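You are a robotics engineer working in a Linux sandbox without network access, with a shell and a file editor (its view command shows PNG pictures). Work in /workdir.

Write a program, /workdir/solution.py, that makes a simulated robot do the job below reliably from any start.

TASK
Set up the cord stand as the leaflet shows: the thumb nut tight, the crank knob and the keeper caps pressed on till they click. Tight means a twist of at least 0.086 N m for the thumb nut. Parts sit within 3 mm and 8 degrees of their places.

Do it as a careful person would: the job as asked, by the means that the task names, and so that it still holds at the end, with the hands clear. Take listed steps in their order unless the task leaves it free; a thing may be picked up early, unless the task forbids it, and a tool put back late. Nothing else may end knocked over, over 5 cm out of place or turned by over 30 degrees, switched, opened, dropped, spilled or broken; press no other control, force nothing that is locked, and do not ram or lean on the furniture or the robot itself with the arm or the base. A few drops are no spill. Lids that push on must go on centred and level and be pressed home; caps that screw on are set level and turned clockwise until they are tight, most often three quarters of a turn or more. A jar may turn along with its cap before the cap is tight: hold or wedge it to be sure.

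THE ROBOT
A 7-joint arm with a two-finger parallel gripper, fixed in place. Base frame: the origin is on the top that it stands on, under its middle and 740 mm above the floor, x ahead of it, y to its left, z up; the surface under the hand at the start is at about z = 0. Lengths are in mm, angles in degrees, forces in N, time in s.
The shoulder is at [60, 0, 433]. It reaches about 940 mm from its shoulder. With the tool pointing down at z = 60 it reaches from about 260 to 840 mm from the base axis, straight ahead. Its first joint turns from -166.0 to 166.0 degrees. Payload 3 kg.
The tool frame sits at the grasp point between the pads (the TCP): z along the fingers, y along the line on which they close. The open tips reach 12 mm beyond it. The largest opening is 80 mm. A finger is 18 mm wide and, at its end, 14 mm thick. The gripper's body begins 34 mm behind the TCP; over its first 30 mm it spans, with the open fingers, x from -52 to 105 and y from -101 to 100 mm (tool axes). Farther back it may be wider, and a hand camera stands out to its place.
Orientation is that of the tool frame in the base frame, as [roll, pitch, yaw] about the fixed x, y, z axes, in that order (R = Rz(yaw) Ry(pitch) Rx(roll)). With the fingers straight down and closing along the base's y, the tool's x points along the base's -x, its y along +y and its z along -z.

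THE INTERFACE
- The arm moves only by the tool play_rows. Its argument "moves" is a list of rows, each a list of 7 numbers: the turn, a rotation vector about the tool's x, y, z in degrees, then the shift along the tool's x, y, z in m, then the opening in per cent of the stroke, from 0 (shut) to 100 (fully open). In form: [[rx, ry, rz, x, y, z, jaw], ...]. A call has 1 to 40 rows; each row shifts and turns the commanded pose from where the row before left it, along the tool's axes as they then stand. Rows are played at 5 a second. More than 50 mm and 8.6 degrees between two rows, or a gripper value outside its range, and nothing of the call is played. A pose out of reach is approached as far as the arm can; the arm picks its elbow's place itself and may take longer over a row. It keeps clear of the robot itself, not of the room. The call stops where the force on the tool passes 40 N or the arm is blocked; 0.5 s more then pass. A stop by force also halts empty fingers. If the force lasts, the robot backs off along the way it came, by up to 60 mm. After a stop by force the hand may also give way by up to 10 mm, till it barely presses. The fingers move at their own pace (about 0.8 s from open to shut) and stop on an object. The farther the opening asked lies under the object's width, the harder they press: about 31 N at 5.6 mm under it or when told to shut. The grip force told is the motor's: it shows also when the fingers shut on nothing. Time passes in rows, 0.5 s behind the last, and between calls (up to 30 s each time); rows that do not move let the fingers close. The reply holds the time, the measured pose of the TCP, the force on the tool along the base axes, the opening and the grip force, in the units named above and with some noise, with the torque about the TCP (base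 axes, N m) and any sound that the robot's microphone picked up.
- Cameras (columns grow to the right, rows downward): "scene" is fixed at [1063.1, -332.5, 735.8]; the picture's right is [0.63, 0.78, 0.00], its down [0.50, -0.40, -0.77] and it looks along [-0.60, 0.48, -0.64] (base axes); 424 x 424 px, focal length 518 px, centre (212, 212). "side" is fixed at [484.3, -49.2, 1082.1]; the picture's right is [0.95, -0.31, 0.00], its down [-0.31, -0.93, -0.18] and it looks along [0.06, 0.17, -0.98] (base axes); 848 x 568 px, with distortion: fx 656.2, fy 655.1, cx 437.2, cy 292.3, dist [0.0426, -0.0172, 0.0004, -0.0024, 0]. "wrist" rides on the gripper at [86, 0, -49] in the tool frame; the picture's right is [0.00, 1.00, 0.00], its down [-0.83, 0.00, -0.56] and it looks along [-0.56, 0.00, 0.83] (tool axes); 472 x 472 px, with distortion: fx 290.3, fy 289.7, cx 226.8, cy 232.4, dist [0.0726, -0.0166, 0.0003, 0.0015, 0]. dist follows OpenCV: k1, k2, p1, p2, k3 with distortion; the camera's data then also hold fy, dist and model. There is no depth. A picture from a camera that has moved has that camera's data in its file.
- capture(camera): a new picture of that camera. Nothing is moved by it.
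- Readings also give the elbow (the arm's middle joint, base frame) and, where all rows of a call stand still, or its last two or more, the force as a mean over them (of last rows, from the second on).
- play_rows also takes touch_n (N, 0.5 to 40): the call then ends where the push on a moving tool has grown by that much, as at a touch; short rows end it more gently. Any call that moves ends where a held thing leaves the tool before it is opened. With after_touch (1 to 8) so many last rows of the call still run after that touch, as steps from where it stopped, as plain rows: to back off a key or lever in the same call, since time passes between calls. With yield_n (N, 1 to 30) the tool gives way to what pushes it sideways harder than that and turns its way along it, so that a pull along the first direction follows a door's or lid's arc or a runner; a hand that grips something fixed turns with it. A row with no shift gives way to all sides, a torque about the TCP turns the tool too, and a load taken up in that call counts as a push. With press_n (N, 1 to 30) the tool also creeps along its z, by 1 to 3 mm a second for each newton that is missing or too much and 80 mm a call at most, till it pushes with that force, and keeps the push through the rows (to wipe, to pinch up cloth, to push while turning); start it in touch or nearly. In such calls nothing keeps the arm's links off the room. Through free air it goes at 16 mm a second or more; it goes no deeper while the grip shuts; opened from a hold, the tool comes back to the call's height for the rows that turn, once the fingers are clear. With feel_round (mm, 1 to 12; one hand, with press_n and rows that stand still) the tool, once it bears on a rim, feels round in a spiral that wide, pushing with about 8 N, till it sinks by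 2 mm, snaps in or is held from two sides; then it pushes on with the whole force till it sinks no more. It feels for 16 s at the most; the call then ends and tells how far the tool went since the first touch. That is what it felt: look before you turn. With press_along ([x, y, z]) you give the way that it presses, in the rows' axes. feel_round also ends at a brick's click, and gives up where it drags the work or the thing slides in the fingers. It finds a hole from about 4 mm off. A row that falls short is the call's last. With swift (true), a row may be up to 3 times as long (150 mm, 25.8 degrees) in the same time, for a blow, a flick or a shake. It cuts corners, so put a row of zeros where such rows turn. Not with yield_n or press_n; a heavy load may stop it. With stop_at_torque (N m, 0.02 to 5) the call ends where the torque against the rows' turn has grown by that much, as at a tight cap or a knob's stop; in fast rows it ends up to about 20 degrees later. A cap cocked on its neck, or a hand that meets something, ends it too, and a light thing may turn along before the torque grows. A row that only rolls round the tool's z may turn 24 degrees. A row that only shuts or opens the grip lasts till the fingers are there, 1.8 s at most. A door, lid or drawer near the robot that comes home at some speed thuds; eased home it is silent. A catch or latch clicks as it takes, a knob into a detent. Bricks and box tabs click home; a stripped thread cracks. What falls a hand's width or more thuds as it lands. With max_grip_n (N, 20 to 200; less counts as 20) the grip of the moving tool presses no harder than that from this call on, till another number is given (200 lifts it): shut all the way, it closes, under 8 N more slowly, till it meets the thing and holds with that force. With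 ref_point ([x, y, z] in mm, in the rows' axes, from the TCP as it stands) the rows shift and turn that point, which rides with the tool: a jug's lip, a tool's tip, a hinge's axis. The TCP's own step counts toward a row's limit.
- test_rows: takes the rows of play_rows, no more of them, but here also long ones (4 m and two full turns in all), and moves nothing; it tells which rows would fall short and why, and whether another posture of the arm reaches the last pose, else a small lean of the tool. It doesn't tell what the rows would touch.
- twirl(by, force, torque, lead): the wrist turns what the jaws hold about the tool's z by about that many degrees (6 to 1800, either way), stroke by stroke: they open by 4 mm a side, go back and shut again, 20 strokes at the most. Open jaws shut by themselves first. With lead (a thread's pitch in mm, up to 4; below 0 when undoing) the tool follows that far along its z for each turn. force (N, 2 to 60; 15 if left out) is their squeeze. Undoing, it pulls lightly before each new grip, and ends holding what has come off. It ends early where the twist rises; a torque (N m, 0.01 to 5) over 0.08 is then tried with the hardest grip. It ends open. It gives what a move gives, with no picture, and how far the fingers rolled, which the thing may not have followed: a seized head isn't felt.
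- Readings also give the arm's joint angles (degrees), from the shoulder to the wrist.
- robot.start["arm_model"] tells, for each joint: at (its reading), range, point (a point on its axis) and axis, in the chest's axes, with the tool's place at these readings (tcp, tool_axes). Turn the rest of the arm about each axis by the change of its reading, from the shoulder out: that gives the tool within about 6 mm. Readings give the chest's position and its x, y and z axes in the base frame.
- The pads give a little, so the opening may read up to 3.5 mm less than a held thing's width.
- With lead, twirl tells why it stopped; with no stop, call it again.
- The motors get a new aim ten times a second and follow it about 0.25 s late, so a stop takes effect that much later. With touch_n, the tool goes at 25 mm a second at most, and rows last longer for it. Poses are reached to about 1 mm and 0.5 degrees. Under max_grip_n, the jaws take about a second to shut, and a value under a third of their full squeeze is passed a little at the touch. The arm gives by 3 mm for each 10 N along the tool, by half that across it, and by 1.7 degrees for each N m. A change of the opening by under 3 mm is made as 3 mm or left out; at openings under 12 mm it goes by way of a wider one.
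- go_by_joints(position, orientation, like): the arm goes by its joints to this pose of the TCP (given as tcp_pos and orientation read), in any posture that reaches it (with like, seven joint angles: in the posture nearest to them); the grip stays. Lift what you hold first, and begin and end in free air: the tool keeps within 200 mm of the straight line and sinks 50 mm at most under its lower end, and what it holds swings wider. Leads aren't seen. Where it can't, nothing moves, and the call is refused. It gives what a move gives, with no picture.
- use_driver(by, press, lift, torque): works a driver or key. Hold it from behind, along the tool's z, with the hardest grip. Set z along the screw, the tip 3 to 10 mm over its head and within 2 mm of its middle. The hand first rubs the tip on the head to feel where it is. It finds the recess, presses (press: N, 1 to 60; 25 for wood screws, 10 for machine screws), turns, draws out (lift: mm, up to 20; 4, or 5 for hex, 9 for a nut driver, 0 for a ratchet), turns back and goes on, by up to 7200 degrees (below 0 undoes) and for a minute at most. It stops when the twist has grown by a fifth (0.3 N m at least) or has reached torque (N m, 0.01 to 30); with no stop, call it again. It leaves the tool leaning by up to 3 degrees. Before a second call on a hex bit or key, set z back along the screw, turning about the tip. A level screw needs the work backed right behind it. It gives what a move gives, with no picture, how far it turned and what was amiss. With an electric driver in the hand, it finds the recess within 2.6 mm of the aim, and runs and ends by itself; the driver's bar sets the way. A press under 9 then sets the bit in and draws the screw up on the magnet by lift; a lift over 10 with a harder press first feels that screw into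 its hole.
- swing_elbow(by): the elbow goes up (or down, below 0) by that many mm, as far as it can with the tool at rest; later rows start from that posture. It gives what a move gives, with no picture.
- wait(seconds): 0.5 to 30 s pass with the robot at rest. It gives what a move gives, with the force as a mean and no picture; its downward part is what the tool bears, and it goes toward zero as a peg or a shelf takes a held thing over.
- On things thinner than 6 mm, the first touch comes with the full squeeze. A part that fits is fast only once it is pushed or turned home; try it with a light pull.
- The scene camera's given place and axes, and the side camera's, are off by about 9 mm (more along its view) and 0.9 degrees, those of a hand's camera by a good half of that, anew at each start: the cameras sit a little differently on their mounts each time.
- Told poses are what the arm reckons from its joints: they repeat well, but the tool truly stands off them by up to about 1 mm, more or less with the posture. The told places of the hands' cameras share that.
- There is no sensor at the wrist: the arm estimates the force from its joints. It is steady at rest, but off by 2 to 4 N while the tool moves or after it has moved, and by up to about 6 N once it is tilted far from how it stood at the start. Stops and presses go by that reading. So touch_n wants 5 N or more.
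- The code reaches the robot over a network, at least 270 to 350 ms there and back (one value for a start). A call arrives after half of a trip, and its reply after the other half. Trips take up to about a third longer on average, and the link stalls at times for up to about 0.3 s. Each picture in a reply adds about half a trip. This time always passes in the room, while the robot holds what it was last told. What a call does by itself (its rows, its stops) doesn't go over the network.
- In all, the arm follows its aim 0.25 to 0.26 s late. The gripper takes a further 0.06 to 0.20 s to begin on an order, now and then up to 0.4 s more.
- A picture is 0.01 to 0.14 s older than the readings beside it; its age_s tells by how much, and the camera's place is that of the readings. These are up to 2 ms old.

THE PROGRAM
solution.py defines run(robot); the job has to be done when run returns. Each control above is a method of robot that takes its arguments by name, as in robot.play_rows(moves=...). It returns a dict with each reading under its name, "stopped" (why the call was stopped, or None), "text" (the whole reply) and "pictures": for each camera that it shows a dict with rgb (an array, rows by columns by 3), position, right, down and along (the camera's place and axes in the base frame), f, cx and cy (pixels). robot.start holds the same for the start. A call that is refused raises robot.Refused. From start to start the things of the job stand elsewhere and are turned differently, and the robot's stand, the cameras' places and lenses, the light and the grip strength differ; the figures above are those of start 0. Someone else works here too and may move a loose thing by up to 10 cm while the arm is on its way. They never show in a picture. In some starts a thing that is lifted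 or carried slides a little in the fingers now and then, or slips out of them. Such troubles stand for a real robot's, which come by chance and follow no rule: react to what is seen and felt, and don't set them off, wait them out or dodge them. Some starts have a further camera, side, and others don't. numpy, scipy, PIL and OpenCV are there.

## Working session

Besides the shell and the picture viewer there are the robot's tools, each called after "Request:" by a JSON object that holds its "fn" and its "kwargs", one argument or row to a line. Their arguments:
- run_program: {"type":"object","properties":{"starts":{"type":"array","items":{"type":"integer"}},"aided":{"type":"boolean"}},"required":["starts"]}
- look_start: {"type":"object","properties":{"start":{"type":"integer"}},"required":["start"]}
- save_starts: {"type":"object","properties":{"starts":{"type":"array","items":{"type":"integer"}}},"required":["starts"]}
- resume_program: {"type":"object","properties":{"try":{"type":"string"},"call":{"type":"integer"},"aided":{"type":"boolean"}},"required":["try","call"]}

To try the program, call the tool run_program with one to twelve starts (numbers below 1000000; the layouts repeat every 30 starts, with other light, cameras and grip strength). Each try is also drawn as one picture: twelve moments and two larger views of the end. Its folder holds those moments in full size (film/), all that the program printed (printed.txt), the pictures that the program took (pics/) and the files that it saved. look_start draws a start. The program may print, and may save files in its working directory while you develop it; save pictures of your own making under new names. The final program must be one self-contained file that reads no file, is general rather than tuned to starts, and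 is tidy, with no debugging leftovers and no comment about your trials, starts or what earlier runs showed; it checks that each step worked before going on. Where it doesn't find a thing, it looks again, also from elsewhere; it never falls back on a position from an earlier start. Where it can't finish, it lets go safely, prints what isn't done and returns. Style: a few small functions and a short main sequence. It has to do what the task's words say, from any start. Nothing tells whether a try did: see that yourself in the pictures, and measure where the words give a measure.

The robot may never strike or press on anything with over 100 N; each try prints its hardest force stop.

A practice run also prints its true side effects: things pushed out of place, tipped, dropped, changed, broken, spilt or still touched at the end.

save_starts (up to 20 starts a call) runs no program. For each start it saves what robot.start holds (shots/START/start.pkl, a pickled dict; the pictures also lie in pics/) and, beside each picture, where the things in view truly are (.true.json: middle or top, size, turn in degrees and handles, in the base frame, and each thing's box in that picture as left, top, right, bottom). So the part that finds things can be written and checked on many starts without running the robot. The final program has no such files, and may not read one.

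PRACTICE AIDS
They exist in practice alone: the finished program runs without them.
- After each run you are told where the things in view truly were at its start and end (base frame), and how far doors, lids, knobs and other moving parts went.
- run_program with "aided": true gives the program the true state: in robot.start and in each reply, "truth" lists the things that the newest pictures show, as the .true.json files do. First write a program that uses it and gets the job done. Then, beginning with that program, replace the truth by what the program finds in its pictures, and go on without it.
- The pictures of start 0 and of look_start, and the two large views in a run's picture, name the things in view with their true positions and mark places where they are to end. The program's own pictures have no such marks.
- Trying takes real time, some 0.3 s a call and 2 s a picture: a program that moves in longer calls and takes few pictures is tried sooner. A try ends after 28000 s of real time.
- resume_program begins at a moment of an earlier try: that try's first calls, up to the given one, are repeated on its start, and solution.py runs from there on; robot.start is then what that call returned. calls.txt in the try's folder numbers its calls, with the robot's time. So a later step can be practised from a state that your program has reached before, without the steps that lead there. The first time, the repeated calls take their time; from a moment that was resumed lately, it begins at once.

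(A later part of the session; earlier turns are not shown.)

```bash
sed -n 900,1360p /workdir/solution.py
```

```text
                return options[i]
            else:
                refused += [pose] * (10 if arm.reply['stopped'] else 1)
        raise Trouble('the hand has no room or does not reach there')

    def look(self):
        view = self.arm.look()
        if self.balance is not None:
            self.note(view)
        return view

    def look_at(self, target, height, turn, lean=0, part=None):
        """Looks at the target from about that side (against its bearing), or from the next best one."""
        def option(swing, tip):
            pose = viewpoint(target, self.arm.bearing(target) + turn + swing, tip, height)
            hidden = part and self.room(np.linspace(target, pose.p + pose.R @ CAMERA, 50), part) < part.kind.radius
            return abs(swing) / 4 + abs(tip - lean) / 3 + (30 if hidden else 0), pose, 80
        self.go(option(swing, tip) for swing in range(-180, 180, 20) for tip in range(-10, 51, 10))
        return self.look()

    def note(self, view):
        """Strikes out the sightings that the view belies and adds its own, keeping the surest of each part."""
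        def belied(part):
            shown = view.shows(view.project(part.rims(view))).all() and np.linalg.norm(part.centre - view.p) < 300
            return shown and part.cover(view) < 0.05 and self.room(np.linspace(part.centre, view.p, 120), part) > 10
        view.masks = colour_masks(view, self.balance)
        self.loose = [(doubt, part) for doubt, part in self.loose if doubt < -5 or not belied(part)]
        for doubt, part in sightings(view):
            if self.room(np.linspace(part.centre, view.p, 120), least_radius=99) > 3:
                same = [s for s in self.loose if s[1].kind is part.kind and self.near(s[1], part.centre)]
                doubt += 5 * sum(other.kind is part.kind and self.near(other, part.centre) for other in self.refuted)
                self.forget(part)
                self.loose.append(min(same + [(doubt, part)], key=lambda s: s[0]))
        self.loose = [(doubt, part) for doubt, part in self.loose if part.kind in self.needed]

    def expect(self, kind, point):
        """Notes where to look first for such a part."""
        self.loose.append((-11, resting(kind, point)))

    @staticmethod
    def near(part, point):
        return np.hypot(*(part.centre - point)[:2]) < part.kind.radius + 10

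    def forget(self, part):
        self.loose = [s for s in self.loose if s[1].kind is not part.kind or not self.near(s[1], part.centre)]

    def strike_out(self, part):
        self.loose = [s for s in self.loose if not part.explains(s[1])]

    def tries(self, part):
        return sum(self.near(part, point) for point in self.aimed_at)

    def survey(self):
        """Looks over the whole table, from another side each time."""
        turn, self.surveys = 100 * self.surveys, self.surveys + 1
        rows = [(100, (-300, -100, 100, 280)), (-60, (330, 110, -110, -330)), (-220, (-330, -110, 110, 330))]
        return [self.look_at(np.array([x, y, 0.0]), 200, turn) for y, xs in rows for x in xs]

    def map_clutter(self, views):
        """Large areas without table are things 60 mm high. From the first long strip behind the board, the leaflet rises."""
        floor = grid(range(-MAP_X, MAP_X, MAP_STEP), range(-MAP_Y, MAP_Y, MAP_STEP), 0)
        seen = [v.shows(v.project(floor)) & (np.linalg.norm(floor - v.p, axis=2) < 750) for v in views]
        green = sum(v.at(floor, np.float32(v.masks['green'])) * s for v, s in zip(views, seen)) / np.maximum(sum(seen), 1)
        things = morph(cv2.blur(np.maximum(green, floor_at(floor) > 0), (7, 7)) < 0.45, cv2.MORPH_OPEN, 23)
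        x, y = floor[..., 0], floor[..., 1]
        paper = (cv2.blur(green, (41, 1)) < 0.55) & (y > BOARD[1] + 20) & (abs(x) < BOARD[0] + 20)
        feet = MAP_Y - MAP_STEP * np.maximum.accumulate(paper).sum(0)
        leaflet = (y - np.maximum(feet, np.median(feet[abs(x[0]) < PLATE[0]]) - 8)) * np.tan(np.radians(55))
        self.clutter = np.where(things | (leaflet > 0), np.clip(leaflet, 60 * things, 270), -99.0)

    def find_stand(self):
        """Finds the stand in the scene picture, or else by looking round, and checks it from above."""
        arm = self.arm
        rough = find_board(View(arm.robot.start['pictures']['scene'], arm.calib))
        for x, y in [rough[1:3]] + [550 * heading(bearing)[:2] for bearing in (0, 35, -35, 70, -70)]:
            view = self.look_at(np.array([x, y, 20.0]), 300, 0, lean=10)
            match, x, y, yaw = find_board(view)
            calib, share = fit_stand([view], np.r_[x, y, 0, yaw, np.zeros(6)], (12, 8))
            if match > 0.15 and share > 0.5 and abs(lettering([view])) > 0.03:
                calib[3] += 180 * (lettering([view]) < 0)
                arm.set_calib(calib)
                return view
        raise Trouble('the stand was not found')

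    def explore(self):
        """Measures the stand and the camera's mount, and takes stock of the table."""
        views = [self.find_stand()]
        for turn, lean, height in (-80, 0, 170), (0, 20, 150), (90, 0, 150), (180, 0, 190):
            views.append(self.look_at(40 * UP, height, turn, lean))
        self.arm.set_calib(fit_stand(views, self.arm.calib, (20, 12, 8, 5, 3, 2))[0])
        views += self.survey()
        calib, share = fit_stand(views, self.arm.calib, (4, 2, 1.5))
        if share < 0.5:
            raise Trouble('the stand could not be measured')
        self.arm.set_calib(calib)
        self.balance = reference_colour(views)
        for view in views:
            view.masks = colour_masks(view, self.balance)
        self.map_clutter(views)
        for view in views:
            self.note(view)

    def inspect(self, guess):
        """Looks at a part from three sides; gives its pose and the views, or None if it is not seen there."""
        kind = guess.kind
        again = 40 * sum(np.linalg.norm(other.centre - guess.centre) < 40 for other in self.refuted)
        views = []
        with suppress(Trouble):
            views = [self.look_at(guess.centre, 110 + guess.centre[2], turn + again, part=guess) for turn in (-75, 45, 165)]
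        self.forget(guess)
        for view, other in product(views, self.mounted):
            if other.kind.colour == kind.colour:
                view.masks[kind.colour] &= ~morph(other.silhouette(view), cv2.MORPH_DILATE, 7)
        for cost, misfit, part in hypotheses(views, kind, guess.centre)[:1]:
            in_place = any(other.kind is kind and np.linalg.norm(other.centre - part.centre) < 10 for other in self.mounted)
            if cost < 5 and misfit < 17 and not in_place:
                part = settled(part)
                self.strike_out(part)
                self.loose.append((-10, part))
                return part, views
        self.refuted.append(guess)

    def find(self, kind):
        """Goes through the places where such a part was seen; if it is at none, surveys the table anew.
        What the fingers keep missing may be something else, so it is trusted less each time."""
        for anew in False, True, True:
            if anew:
                self.survey()
            for _ in range(6):
                guesses = [s for s in self.loose if s[1].kind is kind and (anew or self.tries(s[1]) < 3)]
                found = guesses and self.inspect(min(guesses, key=lambda s: s[0] + 6 * self.tries(s[1]))[1])
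                if found:
                    return found
        raise Trouble(f'no {kind.name} was found')


# ---------------------------------------------------------------- grasps

# A way to take a part. opening: of the fingers on their way down; width: between them once shut; lay, height:
# the hand's lean and height for setting the part down; ready: it is held upright and can be mounted at once.
Grasp = namedtuple('Grasp', 'cost pose opening width lay height ready')
LAST_RESORT = 150


def foot(kind):
    return STEM if kind is EYE else kind.height / 2


def tip_height(lean):
    return 13 * np.cos(np.radians(lean)) + 9 * abs(np.sin(np.radians(lean)))


def fittings(part, aim, width):
    """The grasp aimed at, kept off the floor, and for tight places narrower and higher ones: (cost, pose, opening).
    One with the very tips of the fingers is a last resort."""
    highest = part.centre[2] + max(0.3 * min(part.kind.height, 26) * abs(part.axis[2]) - 2, part.kind.grip - 12)
    spare = min(part.centre[2] + half_height(part.kind, part.tilt) - 2 - highest, 5)
    for opening, price in (width + 18, 0), (width + 9, 16):
        points = aim.p + hand_points(opening) @ aim.R.T
        least = max((floor_at(points, 2) + 1.5 - points[:, 2]).max(), 0)
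        for lift in 0, 4, 8:
            excess = aim.p[2] + least + lift - tip_height(aim.lean) - highest
            if excess < 0 or excess < spare and not lift:
                yield price + least + 4 * lift + LAST_RESORT * (excess > 0), aim.raised(least + lift), opening


def yaws_along(direction, price):
    """The hand's yaws along that heading, either way round, each with a cost for being askew."""
    return [(direction + side + skew, price * abs(skew)) for side in (0, 180) for skew in range(-30, 31, 15)]


def side_grasps(part, yaws):
    """Grasps across the part's axis. What is not upright is turned on the way to the work spot."""
    kind = part.kind
    steady = np.degrees(np.arctan2(kind.radius, kind.height / 2)) / 3
    goals = (0, 0), (90, 80), (-90, 80), (180, 130 * sided(kind))
    for (yaw, cost), lean, (goal, price) in product(yaws, LEANS, goals):
        tilt = np.degrees(np.arctan2(part.axis @ heading(yaw), part.axis[2]))
        lay = np.clip(lean + wrap(goal - tilt), LEANS[0] - 5 * (kind.height > 50), LEANS[-1])
        off = abs(wrap(tilt + lay - lean - goal))
        new_up, rest = tilted(yaw, lean - lay), half_height(kind, tilt + lay - lean)
        offset = kind.grip * part.axis * np.sign(part.axis @ tilted(yaw, lean) + 1e-6)
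        shortfall = max(tip_height(lay) - rest - offset @ new_up, 0)
        if off <= steady and shortfall < 11.5:
            ready = lean == 0 and price == 0 and abs(wrap(tilt - goal)) < 1
            cost += price + shortfall + 10 * off / steady + (abs(lean) + abs(lay)) / 10 + (0 if ready else 30)
            aim = Pose(part.centre + offset + shortfall * new_up, yaw, lean)
            for extra, pose, opening in fittings(part, aim, kind.gap):
                height = rest + (pose.p - part.centre) @ new_up
                yield Grasp(cost + extra, pose, opening, kind.gap, lay, height, ready and extra < LAST_RESORT)


def carrying_grasps(part, turns):
    """Grasps that bring a part to the work spot as it lies. turns: the hand's yaws against its axis."""
    kind = part.kind
    for turn, lean, shift in product(turns, LEANS[1::2], (0, -5, 5)):
        yaw, cost = azimuth(part.axis) + turn, 120 + abs(shift) + wrap(4 * turn) ** 2 / 240 + abs(lean) / 5
        span = round(2 * half_height(kind, np.degrees(np.arccos(part.axis @ heading(yaw + 90) / 1.0001))))
        for extra, pose, opening in fittings(part, Pose(part.centre + shift * heading(yaw), yaw, lean), span):
            height = half_height(kind, part.tilt) + pose.p[2] - part.centre[2]
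            yield Grasp(cost + extra, pose, opening, min(kind.height, kind.gap), lean, height, False)


def eye_grasps(scene, eye, stem):
    """A guide eye is handled as a rod, and taken by the faces of its ring or by the rim, whichever stand upright.
    To get it out of a tight place, the stem will do too. Grey sightings along the stem are not in the way."""
    scene.strike_out(Part(SPRING._replace(height=STEM), eye.centre + STEM / 2 * stem, stem))
    by_faces = Part(EYE._replace(height=2 * STEM, hub=4), eye.centre, -stem)
    by_rim = by_faces._replace(kind=by_faces.kind._replace(gap=2 * EYE.radius, grip=2))
    if stem[2] == -1:
        return [*side_grasps(by_faces, yaws_along(azimuth(eye.axis) + 90, 4)),
                *side_grasps(by_rim, [(azimuth(eye.axis) + side, 25) for side in (0, 180)])]
    pieces = [Part(EYE._replace(radius=4), eye.centre + along * stem, heading(azimuth(stem))) for along in (20, 32)]
    return [*side_grasps(by_rim if abs(eye.axis[2]) > 0.7 else by_faces, yaws_along(azimuth(stem), 4)),
            *(way for piece in pieces for way in carrying_grasps(piece, [turn for turn, _ in yaws_along(0, 0)]))]


def grasps(arm, part, crank):
    """All ways to take a round part; the wheel is taken so that its crank can end at +x."""
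    yaws = [(yaw, 0) for yaw in range(0, 360, 15)]
    if 1 < part.tilt < 179:
        return [*side_grasps(part, yaws_along(azimuth(part.axis), 2)), *carrying_grasps(part, range(0, 360, 15))]
    if part.kind is WHEEL:
        yaws = [(crank + aim, arm.strain(Pose(np.array([*AXLE[:2], 100]), aim)) + abs(wrap(2 * aim)) / 10)
                for aim in (-45, -20, 0, 20, 45, 135, 160, 180, 200, 225)]
    return side_grasps(part, yaws)


# ---------------------------------------------------------------- taking and setting down

def close_on(scene, pose, grasp):
    """Moves the open fingers to the pose and shuts them; opens them again unless they find the part's width.
    A part that is only to be set down may be held askew."""
    arm = scene.arm
    arm.grip(grasp.opening)
    if not (arm.move(pose.backed(15), step=5, touch_n=12) and arm.move(pose, step=1.5, touch_n=12)):
        raise Trouble('the fingers did not get down to the part')
    arm.grip(0)
    if not arm.holds(grasp.width) and not grasp.ready and grasp.width < arm.gap < grasp.opening - 8:
        grasp = grasp._replace(width=round(arm.gap + 1))
    if not arm.holds(grasp.width):
        arm.grip(grasp.opening)
        raise Trouble('the fingers did not find the part')
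    scene.held = grasp


def check_held(scene):
    if not scene.arm.holds(scene.held.width):
        raise Trouble('the part has slipped')


def take(scene, part, ways):
    """Checks from just above that the part is still there, and grips it.
    A part that has been found at the same place before is only hidden if it does not show."""
    arm, ways = scene.arm, [way._replace(cost=way.cost + 60 * sum(map(way.pose.resembles, scene.tried))) for way in ways]
    scene.aimed_at.append(part.centre)
    grasp = scene.go(ways, part, short=lambda pose: pose.backed(45))
    scene.tried.append(grasp.pose)
    if part.cover(scene.look()) < 0.3 and scene.tries(part) < 2:
        raise Trouble('the part is no longer there')
    close_on(scene, grasp.pose, grasp)
    scene.forget(part)
    arm.load = np.hypot(part.kind.radius, foot(part.kind) + part.kind.grip)
    return grasp


def let_go(scene):
    """Opens the fingers a little and lifts them clear."""
    arm = scene.arm
    if arm.opening == 0:
        arm.grip(arm.gap + 13)
    scene.held, arm.load = None, 0
    arm.move(arm.way_up(arm.pose)[0], step=15)


def wrist_turn(arm, goal):
    """How far the wrist turns on the way to the goal, and how far from its middle it ends."""
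    now, then = (wrap(pose.yaw - arm.bearing(pose.p) - 45) for pose in (arm.pose, goal))
    return abs(then - now) + abs(then)


def set_down(scene, kind):
    """Puts the held part on a free spot of the table where the hand can come at it from all sides.
    A lying part is laid across the arm's reach, since the hand leans best to the sides."""
    arm, held, spots = scene.arm, scene.held, grid(range(-390, 451, 30), range(-260, 100, 30), 0)
    by_ends, options = kind is not EYE and abs(held.width - kind.gap) > 2, []
    for spot in spots[floor_at(spots, 70) == 0]:
        cramped = floor_at(spot, 100) > 0 or (scene.clutter_at(circle(spot, UP, 140, 24)) > 0).any()
        cost = 40 * cramped + (99 - scene.room(spot[None])) / 2 + max(abs(arm.distance(spot) - 480) - 80, 0) / 4
        cost += np.linalg.norm(spot - arm.pose.p) / 15
        for turn in (-20, 0, 20, 180) if by_ends else (-90, 70, 90, 110):
            pose = Pose(spot + held.height * UP, arm.bearing(spot) + turn, held.lay)
            options.append((cost + wrist_turn(arm, pose) / 20, pose, held.width + 12))
    pose = scene.go(options, short=lambda pose: pose.raised(20))[1]
    if arm.loaded:
        arm.move(pose.raised(max(-1, tip_height(held.lay) + 0.7 - held.height)), step=1.5, touch_n=10)
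    scene.expect(kind, arm.pose.p if arm.loaded else arm.shut_at)
    let_go(scene)


def fetch(scene, kind):
    """Ends with such a part upright in the fingers. Gives the height of the grasp over the part's foot,
    and the yaws of the hand at which the part is turned as the leaflet shows."""
    for _ in range(5):
        part, views = scene.find(kind)
        crank = crank_angle(views, part) if kind is WHEEL else 0
        ways = eye_grasps(scene, part, stem_direction(views, part)) if kind is EYE else grasps(scene.arm, part, crank)
        grasp = take(scene, part, ways)
        if grasp.ready:
            across = 90 * (grasp.width == kind.gap)
            aims = {EYE: (across, across + 180), WHEEL: [grasp.pose.yaw - crank]}.get(kind, range(0, 360, 15))
            return grasp.pose.p[2] - part.centre[2] + foot(kind), aims
        set_down(scene, kind)
    raise Trouble('the part does not stay upright')


# ---------------------------------------------------------------- mounting

# A part, the post it goes on, the height of its foot there, and the push that it needs.
Step = namedtuple('Step', 'kind post seat push', defaults=[0])
STEPS = [*[Step(EYE, socket, 23, 15) for socket in SOCKETS],
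         Step(DISC, STUD, 49), Step(DISC, STUD, 55), Step(SPRING, STUD, 61), Step(NUT, STUD, 83),
         Step(ROLLER, ROLLER_PIN, 49), Step(WHEEL, AXLE, 49), Step(KNOB, CRANK_PIN, 61, 22),
         *[Step(SPOOL, spindle, 23) for spindle in SPINDLES],
         *[Step(CAP, spindle, 80, 22) for spindle in SPINDLES], Step(CAP, AXLE, 73, 22)]
NUT_RUN, NUT_PITCH, NUT_TORQUE = 6, 1.0, 0.16


def lower(scene, step, hang, aims):
    """Lowers the held part onto its post. If it slips there, it may have dropped on, and is taken again."""
    arm, kind, post, width = scene.arm, step.kind, step.post, scene.held.width
    seat, length = np.array([post.x, post.y, step.seat + hang]), post.top - step.seat
    options = [(wrist_turn(arm, Pose(seat, aim)) / 20, Pose(seat, aim), width + 12) for aim in aims]
    home = scene.go(options, Part(kind, seat, UP), short=lambda pose: pose.raised(length + 11))[1]
    arm.sounds = ''
    if arm.holds(width) and arm.move(home.raised(length - 5), step=1.3, touch_n=8):
        arm.move(home, step=2, touch_n=8)
    if not arm.holds(width) and np.hypot(*(arm.shut_at - seat)[:2]) < 15:
        close_on(scene, home.raised(4 * bool(kind.bevel)), scene.held)
    check_held(scene)
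    return home


def push_home(scene, step, home):
    """Feels for the hole if the part bears on the post's tip, and pushes it home: caps and knob till they click."""
    arm, kind, length = scene.arm, step.kind, step.post.top - step.seat
    if arm.pose.p[2] > home.p[2] + length - 4:
        arm.press(10, feel_round=5)
    if step.push or arm.pose.p[2] > home.p[2] + 3:
        arm.press(step.push or 8)
    if kind.bevel and 'snap' not in arm.sounds:
        arm.press(30)
    check_held(scene)
    x, y, z = arm.pose.p - home.p
    if 'snap' not in arm.sounds if kind.bevel else np.hypot(x, y) > 5 or z > min(7, length / 2):
        arm.move(home.raised(length + 11), step=5)
        raise Trouble('the part does not go on')


def tighten(arm):
    """Runs the nut down the stud until the twist has risen to the torque."""
    way = 0
    for _ in range(8):
        arm.reply = arm.robot.twirl(by=720, force=15, torque=NUT_TORQUE, lead=NUT_PITCH)
        arm.pose, arm.opening = arm.measured(), arm.gap
        way += NUT_PITCH * arm.reply['fingers rolled'] / 360
        if 'rose to the torque' in arm.reply['text'] and way > NUT_RUN / 2:
            return
    raise Trouble('the nut does not get tight')


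def swing_crank(arm):
    """Leads the knob round to +x. The wheel may spin off as the grip ends, so the fingers first open only a little."""
    axle = np.array([AXLE.x, AXLE.y, arm.pose.p[2]])
    crank = arm.pose.p - axle
    turns = np.linspace(0, -azimuth(crank), int(abs(azimuth(crank)) / 8) + 2)
    arm.move(*[Pose(axle + spin(turn) @ crank, arm.pose.yaw + turn) for turn in turns], step=1.5, touch_n=10)
    arm.grip(KNOB.gap + 2.5)
    arm.play([arm.row()] * 8)
    arm.grip(KNOB.gap + 12)


def check_seated(scene, step):
    """Looks from two sides whether the part's colour fills its outline; the glossy caps and knob show less of theirs."""
    kind, post = step.kind, step.post
    centre = np.array([post.x, post.y, step.seat + foot(kind) - NUT_RUN * (kind is NUT)])
    part = Part(kind, centre, heading(0) if kind is EYE else UP)
    views = [scene.look_at(centre, 150, turn, part=part) for turn in (-15, 105)]
    if np.mean([part.cover(view) for view in views]) < (0.25 if kind.bevel else 0.55):
        raise Trouble('the part is not in its place')
    scene.mounted.append(part)
    scene.needed.remove(kind)
    scene.posts.append(Post(post.x, post.y, kind.radius, centre[2] + half_height(kind, part.tilt)))


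def crank_pin(scene):
    wheel = Part(WHEEL, np.array([AXLE.x, AXLE.y, 55.0]), UP)
    views = [scene.look_at(wheel.centre, 150, turn, part=wheel) for turn in (-75, 45, 165)]
    x, y, _ = wheel.centre + CRANK_RADIUS * heading(crank_angle(views, wheel))
    return CRANK_PIN._replace(x=x, y=y)


def mount(scene, step):
    if step.kind is KNOB:
        step = step._replace(post=crank_pin(scene))
    home = lower(scene, step, *fetch(scene, step.kind))
    push_home(scene, step, home)
    if step.kind is NUT:
        tighten(scene.arm)
    if step.kind is KNOB:
        swing_crank(scene.arm)
        step = step._replace(post=CRANK_PIN)
    let_go(scene)
    check_seated(scene, step)


def withdraw(scene):
    """Lowers whatever is still held till it bears, lets go and lifts the hand clear."""
    arm = scene.arm
    if arm.loaded:
        arm.move(arm.pose.raised(15 - arm.pose.p[2]), step=3, touch_n=10)
    let_go(scene)


def empty_hand(scene, kind):
    """After a mishap: sets down what the fingers still hold, on the spot if need be, or notes where they lost it."""
    arm = scene.arm
    if arm.loaded:
        with suppress(Trouble):
            return set_down(scene, kind)
    if scene.held:
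        scene.expect(kind, arm.pose.p if arm.loaded else arm.shut_at)
    withdraw(scene)


def persist(scene, step):
    """Does the step, and begins it anew after a mishap."""
    scene.aimed_at, scene.tried = [], []
    for _ in range(10):
        try:
            return mount(scene, step)
        except Trouble as trouble:
            print(f'{step.kind.name}: {trouble}')
            empty_hand(scene, step.kind)
    raise Trouble(f'the {step.kind.name} could not be mounted')


def run(robot):
    scene = Scene(robot, [step.kind for step in STEPS])
    try:
        scene.explore()
        for step in STEPS:
            persist(scene, step)
        print('The cord stand is set up.')
    except (Trouble, robot.Refused) as trouble:
        print(f'Stopped: {trouble}. Not mounted:', ', '.join(kind.name for kind in scene.needed))
    withdraw(scene)
```

Request:
{"fn": "run_program", "kwargs": {
  "starts": [400,401,402,403,404,405,406,407,408,409],
  "aided": false
}}

```text
start 400: the program ran to its end; ended at 1898 s after 967 calls; force stops 0; side effects: none; picture: runs/071_start400/film.png
truly, at the start (base frame, mm): cord spool middle [779.0, 309.0, 37.0], turned 36.0 degrees; guide eye middle [689.0, 378.0, 33.0], turned -45.0 degrees; tension disc middle [376.0, 72.0, 19.0], turned -135.0 degrees; cord spool middle [659.0, 133.0, 33.0], turned -153.0 degrees; guide eye middle [640.0, 329.0, 33.0], turned -45.0 degrees; tension disc middle [337.0, 33.0, 19.0], turned -135.0 degrees; tension spring middle [254.0, -22.0, 8.0], turned -13.0 degrees; measuring wheel middle [433.0, -33.0, 21.0], turned 94.0 degrees; pinch roller middle [171.0, 105.0, 7.0], turned -154.0 degrees; thumb nut middle [482.0, 388.0, 7.0], turned -41.0 degrees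; crank knob middle [299.0, 16.0, 17.0], turned -87.0 degrees; keeper cap middle [656.0, 419.0, 17.0], turned 176.0 degrees; keeper cap middle [601.0, 501.0, 8.0], turned -38.0 degrees; keeper cap middle [522.0, 414.0, 8.0], turned -154.0 degrees; cord stand base middle [516.0, 184.0, 51.0], turned -135.0 degrees; cord stand parts board middle [516.0, 184.0, 10.0], turned -135.0 degrees
truly, at the end (base frame, mm): cord spool middle [613.0, 227.0, 51.0], turned 36.0 degrees; guide eye middle [566.0, 191.0, 47.0], turned 45.0 degrees; tension disc middle [515.0, 183.0, 52.0], turned 79.0 degrees; cord spool middle [559.0, 280.0, 51.0], turned 40.0 degrees; guide eye middle [524.0, 233.0, 47.0], turned 45.0 degrees; tension disc middle [515.0, 183.0, 58.0], turned -105.0 degrees; tension spring middle [515.0, 182.0, 69.0], turned -66.0 degrees; measuring wheel middle [474.0, 113.0, 61.0], turned -135.0 degrees; pinch roller middle [436.0, 152.0, 56.0], turned 156.0 degrees; thumb nut middle [515.0, 182.0, 83.0], turned -82.0 degrees; crank knob middle [454.0, 94.0, 74.0], turned 102.0 degrees; keeper cap middle [613.0, 226.0, 88.0], turned 146.0 degrees; keeper cap middle [474.0, 113.0, 81.0], turned -38.0 degrees; keeper cap middle [559.0, 280.0, 88.0], turned 175.0 degrees; cord stand base middle [517.0, 184.0, 51.0], turned -135.0 degrees; cord stand parts board middle [516.0, 184.0, 10.0], turned -135.0 degrees
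tension disc: the part has slipped
spring: the part is no longer there
The cord stand is set up.

start 401: the program ran to its end; ended at 2003 s after 1021 calls; force stops 0; side effects: none; picture: runs/071_start401/film.png
truly, at the start (base frame, mm): cord spool middle [830.0, 229.0, 33.0], turned -151.0 degrees; guide eye middle [689.0, 308.0, 33.0], turned -45.0 degrees; tension disc middle [376.0, 2.0, 19.0], turned -135.0 degrees; cord spool middle [671.0, 81.0, 34.0], turned 55.0 degrees; guide eye middle [640.0, 258.0, 33.0], turned -45.0 degrees; tension disc middle [337.0, -37.0, 19.0], turned -135.0 degrees; tension spring middle [216.0, -163.0, 8.0], turned 35.0 degrees; measuring wheel middle [415.0, -80.0, 21.0], turned -135.0 degrees; pinch roller middle [236.0, -3.0, 16.0], turned -37.0 degrees; thumb nut middle [371.0, 220.0, 7.0], turned -65.0 degrees; crank knob middle [213.0, 52.0, 8.0], turned 127.0 degrees; keeper cap middle [564.0, 435.0, 8.0], turned -31.0 degrees; keeper cap middle [558.0, 372.0, 8.0], turned -86.0 degrees; keeper cap middle [374.0, 285.0, 8.0], turned 177.0 degrees; cord stand base middle [516.0, 113.0, 51.0], turned -135.0 degrees; cord stand parts board middle [516.0, 113.0, 10.0], turned -135.0 degrees
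truly, at the end (base frame, mm): cord spool middle [558.0, 210.0, 51.0], turned -60.0 degrees; guide eye middle [565.0, 121.0, 47.0], turned 45.0 degrees; tension disc middle [514.0, 112.0, 52.0], turned -105.0 degrees; cord spool middle [612.0, 156.0, 51.0], turned 4.0 degrees; guide eye middle [523.0, 163.0, 47.0], turned 45.0 degrees; tension disc middle [515.0, 112.0, 58.0], turned -105.0 degrees; tension spring middle [515.0, 112.0, 69.0], turned 165.0 degrees; measuring wheel middle [474.0, 43.0, 61.0], turned -134.0 degrees; pinch roller middle [435.0, 81.0, 56.0], turned -54.0 degrees; thumb nut middle [515.0, 112.0, 83.0], turned -117.0 degrees; crank knob middle [454.0, 23.0, 74.0], turned -83.0 degrees; keeper cap middle [474.0, 43.0, 81.0], turned -70.0 degrees; keeper cap middle [558.0, 210.0, 88.0], turned 9.0 degrees; keeper cap middle [612.0, 156.0, 88.0], turned 177.0 degrees; cord stand base middle [516.0, 113.0, 51.0], turned -135.0 degrees; cord stand parts board middle [516.0, 113.0, 10.0], turned -135.0 degrees
crank knob: the part is no longer there
The cord stand is set up.

start 402: the program ran to its end; ended at 1880 s after 932 calls; force stops 0; side effects: none; picture: runs/071_start402/film.png
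truly, at the start (base frame, mm): cord spool middle [771.0, 355.0, 37.0], turned -60.0 degrees; guide eye middle [689.0, 379.0, 33.0], turned -45.0 degrees; tension disc middle [376.0, 72.0, 19.0], turned -135.0 degrees; cord spool middle [772.0, 234.0, 32.0], turned 47.0 degrees; guide eye middle [640.0, 329.0, 33.0], turned -45.0 degrees; tension disc middle [337.0, 33.0, 19.0], turned -135.0 degrees; tension spring middle [286.0, 25.0, 17.0], turned 40.0 degrees; measuring wheel middle [429.0, -20.0, 21.0], turned -14.0 degrees; pinch roller middle [232.0, -79.0, 7.0], turned 41.0 degrees; thumb nut middle [399.0, 209.0, 16.0], turned -137.0 degrees; crank knob middle [228.0, 139.0, 8.0], turned -4.0 degrees; keeper cap middle [586.0, 444.0, 8.0], turned -158.0 degrees; keeper cap middle [707.0, 423.0, 17.0], turned -176.0 degrees; keeper cap middle [465.0, 332.0, 10.0], turned 51.0 degrees; cord stand base middle [516.0, 184.0, 51.0], turned -135.0 degrees; cord stand parts board middle [516.0, 184.0, 10.0], turned -135.0 degrees
truly, at the end (base frame, mm): cord spool middle [613.0, 226.0, 51.0], turned -15.0 degrees; guide eye middle [567.0, 191.0, 47.0], turned 45.0 degrees; tension disc middle [515.0, 182.0, 52.0], turned -105.0 degrees; cord spool middle [559.0, 280.0, 51.0], turned -179.0 degrees; guide eye middle [524.0, 234.0, 47.0], turned 45.0 degrees; tension disc middle [515.0, 182.0, 58.0], turned -105.0 degrees; tension spring middle [515.0, 182.0, 69.0], turned -52.0 degrees; measuring wheel middle [474.0, 113.0, 61.0], turned -134.0 degrees; pinch roller middle [436.0, 151.0, 56.0], turned 52.0 degrees; thumb nut middle [515.0, 182.0, 83.0], turned -53.0 degrees; crank knob middle [455.0, 93.0, 74.0], turned -112.0 degrees; keeper cap middle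 [474.0, 113.0, 81.0], turned 112.0 degrees; keeper cap middle [613.0, 226.0, 88.0], turned -162.0 degrees; keeper cap middle [559.0, 280.0, 88.0], turned -121.0 degrees; cord stand base middle [517.0, 184.0, 51.0], turned -135.0 degrees; cord stand parts board middle [517.0, 184.0, 10.0], turned -135.0 degrees
keeper cap: the part does not go on
The cord stand is set up.

start 403: the program ran to its end; ended at 1700 s after 851 calls; force stops 0; side effects: none; picture: runs/071_start403/film.png
truly, at the start (base frame, mm): cord spool middle [373.0, 140.0, 37.0], turned -22.0 degrees; guide eye middle [329.0, 53.0, 33.0], turned 45.0 degrees; tension disc middle [635.0, -260.0, 19.0], turned -45.0 degrees; cord spool middle [429.0, 60.0, 37.0], turned 130.0 degrees; guide eye middle [378.0, 3.0, 33.0], turned 45.0 degrees; tension disc middle [674.0, -299.0, 19.0], turned -45.0 degrees; tension spring middle [713.0, -428.0, 8.0], turned 132.0 degrees; measuring wheel middle [740.0, -215.0, 21.0], turned -48.0 degrees; pinch roller middle [507.0, -432.0, 7.0], turned 107.0 degrees; thumb nut middle [455.0, -196.0, 16.0], turned 146.0 degrees; crank knob middle [697.0, -354.0, 17.0], turned 122.0 degrees; keeper cap middle [291.0, 19.0, 17.0], turned 8.0 degrees; keeper cap middle [262.0, 68.0, 8.0], turned 164.0 degrees; keeper cap middle [369.0, -192.0, 8.0], turned 2.0 degrees; cord stand base middle [523.0, -120.0, 51.0], turned -45.0 degrees; cord stand parts board middle [523.0, -120.0, 10.0], turned -45.0 degrees
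truly, at the end (base frame, mm): cord spool middle [427.0, -78.0, 51.0], turned -37.0 degrees; guide eye middle [474.0, -114.0, 47.0], turned -45.0 degrees; tension disc middle [524.0, -122.0, 58.0], turned -120.0 degrees; cord spool middle [481.0, -24.0, 51.0], turned 130.0 degrees; guide eye middle [516.0, -71.0, 47.0], turned -45.0 degrees; tension disc middle [525.0, -122.0, 52.0], turned 0.0 degrees; tension spring middle [524.0, -121.0, 69.0], turned -141.0 degrees; measuring wheel middle [594.0, -163.0, 61.0], turned -45.0 degrees; pinch roller middle [556.0, -201.0, 56.0], turned 122.0 degrees; thumb nut middle [525.0, -122.0, 83.0], turned 124.0 degrees; crank knob middle [614.0, -183.0, 74.0], turned -166.0 degrees; keeper cap middle [481.0, -24.0, 88.0], turned -56.0 degrees; keeper cap middle [594.0, -163.0, 81.0], turned -64.0 degrees; keeper cap middle [427.0, -78.0, 88.0], turned 17.0 degrees; cord stand base middle [523.0, -120.0, 51.0], turned -45.0 degrees; cord stand parts board middle [523.0, -120.0, 10.0], turned -45.0 degrees
The cord stand is set up.

start 404: the program ran to its end; ended at 1913 s after 982 calls; force stops 0; side effects: none; picture: runs/071_start404/film.png
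truly, at the start (base frame, mm): cord spool middle [752.0, 327.0, 37.0], turned -135.0 degrees; guide eye middle [689.0, 378.0, 33.0], turned -45.0 degrees; tension disc middle [376.0, 72.0, 19.0], turned -135.0 degrees; cord spool middle [678.0, 160.0, 34.0], turned 53.0 degrees; guide eye middle [640.0, 329.0, 33.0], turned -45.0 degrees; tension disc middle [337.0, 33.0, 19.0], turned -135.0 degrees; tension spring middle [259.0, 136.0, 8.0], turned 108.0 degrees; measuring wheel middle [415.0, -9.0, 21.0], turned -135.0 degrees; pinch roller middle [212.0, -48.0, 7.0], turned 53.0 degrees; thumb nut middle [341.0, 110.0, 16.0], turned -175.0 degrees; crank knob middle [227.0, 108.0, 8.0], turned 150.0 degrees; keeper cap middle [509.0, 574.0, 8.0], turned 86.0 degrees; keeper cap middle [677.0, 323.0, 17.0], turned -156.0 degrees; keeper cap middle [361.0, 307.0, 8.0], turned 16.0 degrees; cord stand base middle [516.0, 184.0, 51.0], turned -135.0 degrees; cord stand parts board middle [516.0, 184.0, 10.0], turned -135.0 degrees
truly, at the end (base frame, mm): cord spool middle [613.0, 227.0, 51.0], turned -135.0 degrees; guide eye middle [524.0, 233.0, 47.0], turned 45.0 degrees; tension disc middle [516.0, 182.0, 52.0], turned -150.0 degrees; cord spool middle [559.0, 280.0, 51.0], turned -142.0 degrees; guide eye middle [566.0, 191.0, 47.0], turned 43.0 degrees; tension disc middle [516.0, 182.0, 58.0], turned -150.0 degrees; tension spring middle [515.0, 181.0, 69.0], turned 3.0 degrees; measuring wheel middle [475.0, 113.0, 61.0], turned -134.0 degrees; pinch roller middle [436.0, 151.0, 56.0], turned -34.0 degrees; thumb nut middle [515.0, 182.0, 83.0], turned -121.0 degrees; crank knob middle [455.0, 93.0, 74.0], turned 70.0 degrees; keeper cap middle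 [559.0, 280.0, 88.0], turned 42.0 degrees; keeper cap middle [613.0, 226.0, 88.0], turned 99.0 degrees; keeper cap middle [474.0, 113.0, 81.0], turned 1.0 degrees; cord stand base middle [517.0, 184.0, 51.0], turned -135.0 degrees; cord stand parts board middle [517.0, 184.0, 10.0], turned -135.0 degrees
guide eye: the part has slipped
pinch roller: the part is no longer there
measuring wheel: the part has slipped
The cord stand is set up.

start 405: the program ran to its end; ended at 1743 s after 916 calls; force stops 0; side effects: none; picture: runs/071_start405/film.png
truly, at the start (base frame, mm): cord spool middle [369.0, 17.0, 37.0], turned -46.0 degrees; guide eye middle [329.0, -18.0, 33.0], turned 45.0 degrees; tension disc middle [635.0, -331.0, 19.0], turned -45.0 degrees; cord spool middle [439.0, -15.0, 37.0], turned -45.0 degrees; guide eye middle [378.0, -67.0, 33.0], turned 45.0 degrees; tension disc middle [674.0, -370.0, 19.0], turned -45.0 degrees; tension spring middle [581.0, -517.0, 8.0], turned 105.0 degrees; measuring wheel middle [716.0, -292.0, 21.0], turned -45.0 degrees; pinch roller middle [733.0, -432.0, 7.0], turned 123.0 degrees; thumb nut middle [491.0, -397.0, 7.0], turned 141.0 degrees; crank knob middle [574.0, -457.0, 8.0], turned 56.0 degrees; keeper cap middle [216.0, -19.0, 8.0], turned -95.0 degrees; keeper cap middle [276.0, -21.0, 17.0], turned -3.0 degrees; keeper cap middle [257.0, -203.0, 8.0], turned 117.0 degrees; cord stand base middle [523.0, -191.0, 51.0], turned -45.0 degrees; cord stand parts board middle [523.0, -191.0, 10.0], turned -45.0 degrees
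truly, at the end (base frame, mm): cord spool middle [428.0, -149.0, 51.0], turned -136.0 degrees; guide eye middle [475.0, -184.0, 47.0], turned -46.0 degrees; tension disc middle [526.0, -193.0, 52.0], turned 0.0 degrees; cord spool middle [482.0, -95.0, 51.0], turned -30.0 degrees; guide eye middle [517.0, -142.0, 47.0], turned 135.0 degrees; tension disc middle [526.0, -193.0, 58.0], turned 0.0 degrees; tension spring middle [527.0, -192.0, 69.0], turned -152.0 degrees; measuring wheel middle [594.0, -233.0, 61.0], turned -42.0 degrees; pinch roller middle [557.0, -272.0, 56.0], turned 4.0 degrees; thumb nut middle [525.0, -193.0, 83.0], turned 133.0 degrees; crank knob middle [615.0, -252.0, 74.0], turned 177.0 degrees; keeper cap middle [428.0, -149.0, 88.0], turned -154.0 degrees; keeper cap middle [482.0, -95.0, 88.0], turned -44.0 degrees; keeper cap middle [595.0, -234.0, 81.0], turned 126.0 degrees; cord stand base middle [524.0, -191.0, 51.0], turned -45.0 degrees; cord stand parts board middle [524.0, -191.0, 10.0], turned -45.0 degrees
spring: the fingers did not find the part
spring: the fingers did not find the part
The cord stand is set up.

start 406: the program ran to its end; ended at 1609 s after 812 calls; force stops 0; side effects: none; picture: runs/071_start406/film.png
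truly, at the start (base frame, mm): cord spool middle [310.0, -710.0, 37.0], turned 168.0 degrees; guide eye middle [343.0, -654.0, 33.0], turned -135.0 degrees; tension disc middle [37.0, -341.0, 19.0], turned 135.0 degrees; cord spool middle [245.0, -646.0, 37.0], turned 173.0 degrees; guide eye middle [294.0, -605.0, 33.0], turned -135.0 degrees; tension disc middle [-2.0, -302.0, 19.0], turned 135.0 degrees; tension spring middle [68.0, -269.0, 17.0], turned 128.0 degrees; measuring wheel middle [-71.0, -406.0, 21.0], turned 53.0 degrees; pinch roller middle [-83.0, -172.0, 7.0], turned 117.0 degrees; thumb nut middle [191.0, -264.0, 7.0], turned -69.0 degrees; crank knob middle [-20.0, -199.0, 8.0], turned 162.0 degrees; keeper cap middle [445.0, -506.0, 8.0], turned 134.0 degrees; keeper cap middle [510.0, -567.0, 8.0], turned 29.0 degrees; keeper cap middle [334.0, -432.0, 8.0], turned 171.0 degrees
truly, at the end (base frame, mm): cord spool middle [245.0, -524.0, 51.0], turned -178.0 degrees; guide eye middle [156.0, -531.0, 47.0], turned 135.0 degrees; tension disc middle [147.0, -479.0, 52.0], turned 135.0 degrees; cord spool middle [191.0, -578.0, 51.0], turned 173.0 degrees; guide eye middle [198.0, -488.0, 47.0], turned -45.0 degrees; tension disc middle [148.0, -480.0, 58.0], turned 135.0 degrees; tension spring middle [147.0, -479.0, 69.0], turned -108.0 degrees; measuring wheel middle [78.0, -439.0, 61.0], turned 136.0 degrees; pinch roller middle [116.0, -401.0, 56.0], turned 135.0 degrees; thumb nut middle [147.0, -480.0, 83.0], turned -75.0 degrees; crank knob middle [58.0, -420.0, 74.0], turned 146.0 degrees; keeper cap middle [245.0, -524.0, 88.0], turned 134.0 degrees; keeper cap middle [78.0, -439.0, 81.0], turned 14.0 degrees; keeper cap middle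 [191.0, -577.0, 88.0], turned 141.0 degrees; cord stand base middle [149.0, -481.0, 51.0], turned 135.0 degrees; cord stand parts board middle [149.0, -481.0, 10.0], turned 135.0 degrees
The cord stand is set up.

start 407: the program ran to its end; ended at 1961 s after 987 calls; force stops 0; side effects: none; picture: runs/071_start407/film.png
truly, at the start (base frame, mm): cord spool middle [212.0, 285.0, 37.0], turned -72.0 degrees; guide eye middle [245.0, 220.0, 33.0], turned 90.0 degrees; tension disc middle [683.0, 215.0, 19.0], turned 0.0 degrees; cord spool middle [320.0, 265.0, 37.0], turned -89.0 degrees; guide eye middle [315.0, 220.0, 33.0], turned 90.0 degrees; tension disc middle [738.0, 215.0, 19.0], turned 0.0 degrees; tension spring middle [760.0, 41.0, 8.0], turned -176.0 degrees; measuring wheel middle [713.0, 300.0, 21.0], turned 0.0 degrees; pinch roller middle [842.0, 83.0, 7.0], turned -31.0 degrees; thumb nut middle [565.0, 108.0, 11.0], turned -163.0 degrees; crank knob middle [747.0, 128.0, 17.0], turned -79.0 degrees; keeper cap middle [218.0, 101.0, 8.0], turned 125.0 degrees; keeper cap middle [302.0, 49.0, 8.0], turned -3.0 degrees; keeper cap middle [414.0, 104.0, 12.0], turned -83.0 degrees; cord stand base middle [505.0, 235.0, 51.0], turned 0.0 degrees
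truly, at the end (base frame, mm): cord spool middle [407.0, 197.0, 51.0], turned -102.0 degrees; guide eye middle [465.0, 205.0, 47.0], turned -180.0 degrees; tension disc middle [507.0, 235.0, 52.0], turned 45.0 degrees; cord spool middle [407.0, 273.0, 51.0], turned -89.0 degrees; guide eye middle [466.0, 265.0, 47.0], turned 180.0 degrees; tension disc middle [507.0, 234.0, 58.0], turned 30.0 degrees; tension spring middle [507.0, 234.0, 69.0], turned -115.0 degrees; measuring wheel middle [585.0, 255.0, 61.0], turned -3.0 degrees; pinch roller middle [585.0, 201.0, 56.0], turned 109.0 degrees; thumb nut middle [507.0, 235.0, 83.0], turned 2.0 degrees; crank knob middle [613.0, 254.0, 74.0], turned -65.0 degrees; keeper cap middle [585.0, 255.0, 81.0], turned 56.0 degrees; keeper cap middle [407.0, 197.0, 88.0], turned 12.0 degrees; keeper cap middle [407.0, 273.0, 88.0], turned 119.0 degrees; cord stand base middle [505.0, 235.0, 51.0], turned 0.0 degrees; cord stand parts board middle [505.0, 235.0, 10.0], turned 0.0 degrees
pinch roller: the part is no longer there
The cord stand is set up.

start 408: the program ran to its end; ended at 1703 s after 863 calls; force stops 0; side effects: none; picture: runs/071_start408/film.png
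truly, at the start (base frame, mm): cord spool middle [823.0, 285.0, 37.0], turned 108.0 degrees; guide eye middle [725.0, 343.0, 33.0], turned -45.0 degrees; tension disc middle [412.0, 37.0, 19.0], turned -135.0 degrees; cord spool middle [744.0, 251.0, 37.0], turned 123.0 degrees; guide eye middle [675.0, 294.0, 33.0], turned -45.0 degrees; tension disc middle [373.0, -2.0, 19.0], turned -135.0 degrees; tension spring middle [298.0, 112.0, 8.0], turned 18.0 degrees; measuring wheel middle [466.0, -57.0, 21.0], turned 142.0 degrees; pinch roller middle [241.0, -98.0, 7.0], turned 110.0 degrees; thumb nut middle [484.0, 269.0, 7.0], turned -161.0 degrees; crank knob middle [267.0, 49.0, 12.0], turned 142.0 degrees; keeper cap middle [593.0, 378.0, 8.0], turned 93.0 degrees; keeper cap middle [746.0, 443.0, 8.0], turned 166.0 degrees; keeper cap middle [422.0, 171.0, 17.0], turned -145.0 degrees
truly, at the end (base frame, mm): cord spool middle [594.0, 245.0, 51.0], turned -168.0 degrees; guide eye middle [602.0, 156.0, 47.0], turned 45.0 degrees; tension disc middle [551.0, 147.0, 52.0], turned -135.0 degrees; cord spool middle [649.0, 191.0, 51.0], turned 167.0 degrees; guide eye middle [559.0, 198.0, 47.0], turned 44.0 degrees; tension disc middle [551.0, 147.0, 58.0], turned -135.0 degrees; tension spring middle [551.0, 147.0, 69.0], turned 8.0 degrees; measuring wheel middle [510.0, 78.0, 61.0], turned -135.0 degrees; pinch roller middle [471.0, 116.0, 56.0], turned 113.0 degrees; thumb nut middle [551.0, 147.0, 83.0], turned -147.0 degrees; crank knob middle [490.0, 58.0, 74.0], turned -30.0 degrees; keeper cap middle [510.0, 78.0, 81.0], turned 3.0 degrees; keeper cap middle [648.0, 191.0, 88.0], turned -106.0 degrees; keeper cap middle [594.0, 245.0, 88.0],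 turned -161.0 degrees; cord stand base middle [552.0, 149.0, 51.0], turned -135.0 degrees; cord stand parts board middle [552.0, 149.0, 10.0], turned -135.0 degrees
The cord stand is set up.

start 409: the program ran to its end; ended at 1755 s after 894 calls; force stops 0; side effects: none; picture: runs/071_start409/film.png
truly, at the start (base frame, mm): cord spool middle [237.0, 300.0, 37.0], turned 0.0 degrees; guide eye middle [245.0, 220.0, 33.0], turned 90.0 degrees; tension disc middle [683.0, 215.0, 19.0], turned 0.0 degrees; cord spool middle [309.0, 295.0, 37.0], turned -94.0 degrees; guide eye middle [315.0, 220.0, 33.0], turned 90.0 degrees; tension disc middle [738.0, 215.0, 19.0], turned 0.0 degrees; tension spring middle [761.0, 66.0, 8.0], turned -150.0 degrees; measuring wheel middle [706.0, 336.0, 21.0], turned -22.0 degrees; pinch roller middle [863.0, 182.0, 7.0], turned -42.0 degrees; thumb nut middle [667.0, 56.0, 7.0], turned -70.0 degrees; crank knob middle [725.0, 135.0, 17.0], turned 38.0 degrees; keeper cap middle [158.0, 126.0, 8.0], turned -160.0 degrees; keeper cap middle [184.0, 262.0, 8.0], turned 101.0 degrees; keeper cap middle [582.0, 61.0, 8.0], turned 147.0 degrees; cord stand leaflet middle [457.0, 524.0, 133.0], turned 1.0 degrees; cord stand base middle [505.0, 235.0, 51.0], turned 0.0 degrees
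truly, at the end (base frame, mm): cord spool middle [407.0, 197.0, 51.0], turned -30.0 degrees; guide eye middle [465.0, 205.0, 47.0], turned 0.0 degrees; tension disc middle [507.0, 235.0, 58.0], turned 15.0 degrees; cord spool middle [407.0, 273.0, 51.0], turned -130.0 degrees; guide eye middle [465.0, 265.0, 47.0], turned 0.0 degrees; tension disc middle [507.0, 234.0, 52.0], turned 30.0 degrees; tension spring middle [506.0, 234.0, 69.0], turned -135.0 degrees; measuring wheel middle [585.0, 255.0, 61.0], turned 0.0 degrees; pinch roller middle [585.0, 201.0, 56.0], turned -86.0 degrees; thumb nut middle [507.0, 235.0, 83.0], turned -76.0 degrees; crank knob middle [613.0, 255.0, 74.0], turned -8.0 degrees; keeper cap middle [407.0, 197.0, 88.0], turned -89.0 degrees; keeper cap middle [585.0, 255.0, 81.0], turned 173.0 degrees; keeper cap middle [407.0, 273.0, 88.0], turned -168.0 degrees; cord stand base middle [505.0, 235.0, 51.0], turned 0.0 degrees; cord stand parts board middle [505.0, 235.0, 10.0], turned 0.0 degrees
cord spool: the part has slipped
The cord stand is set up.
```

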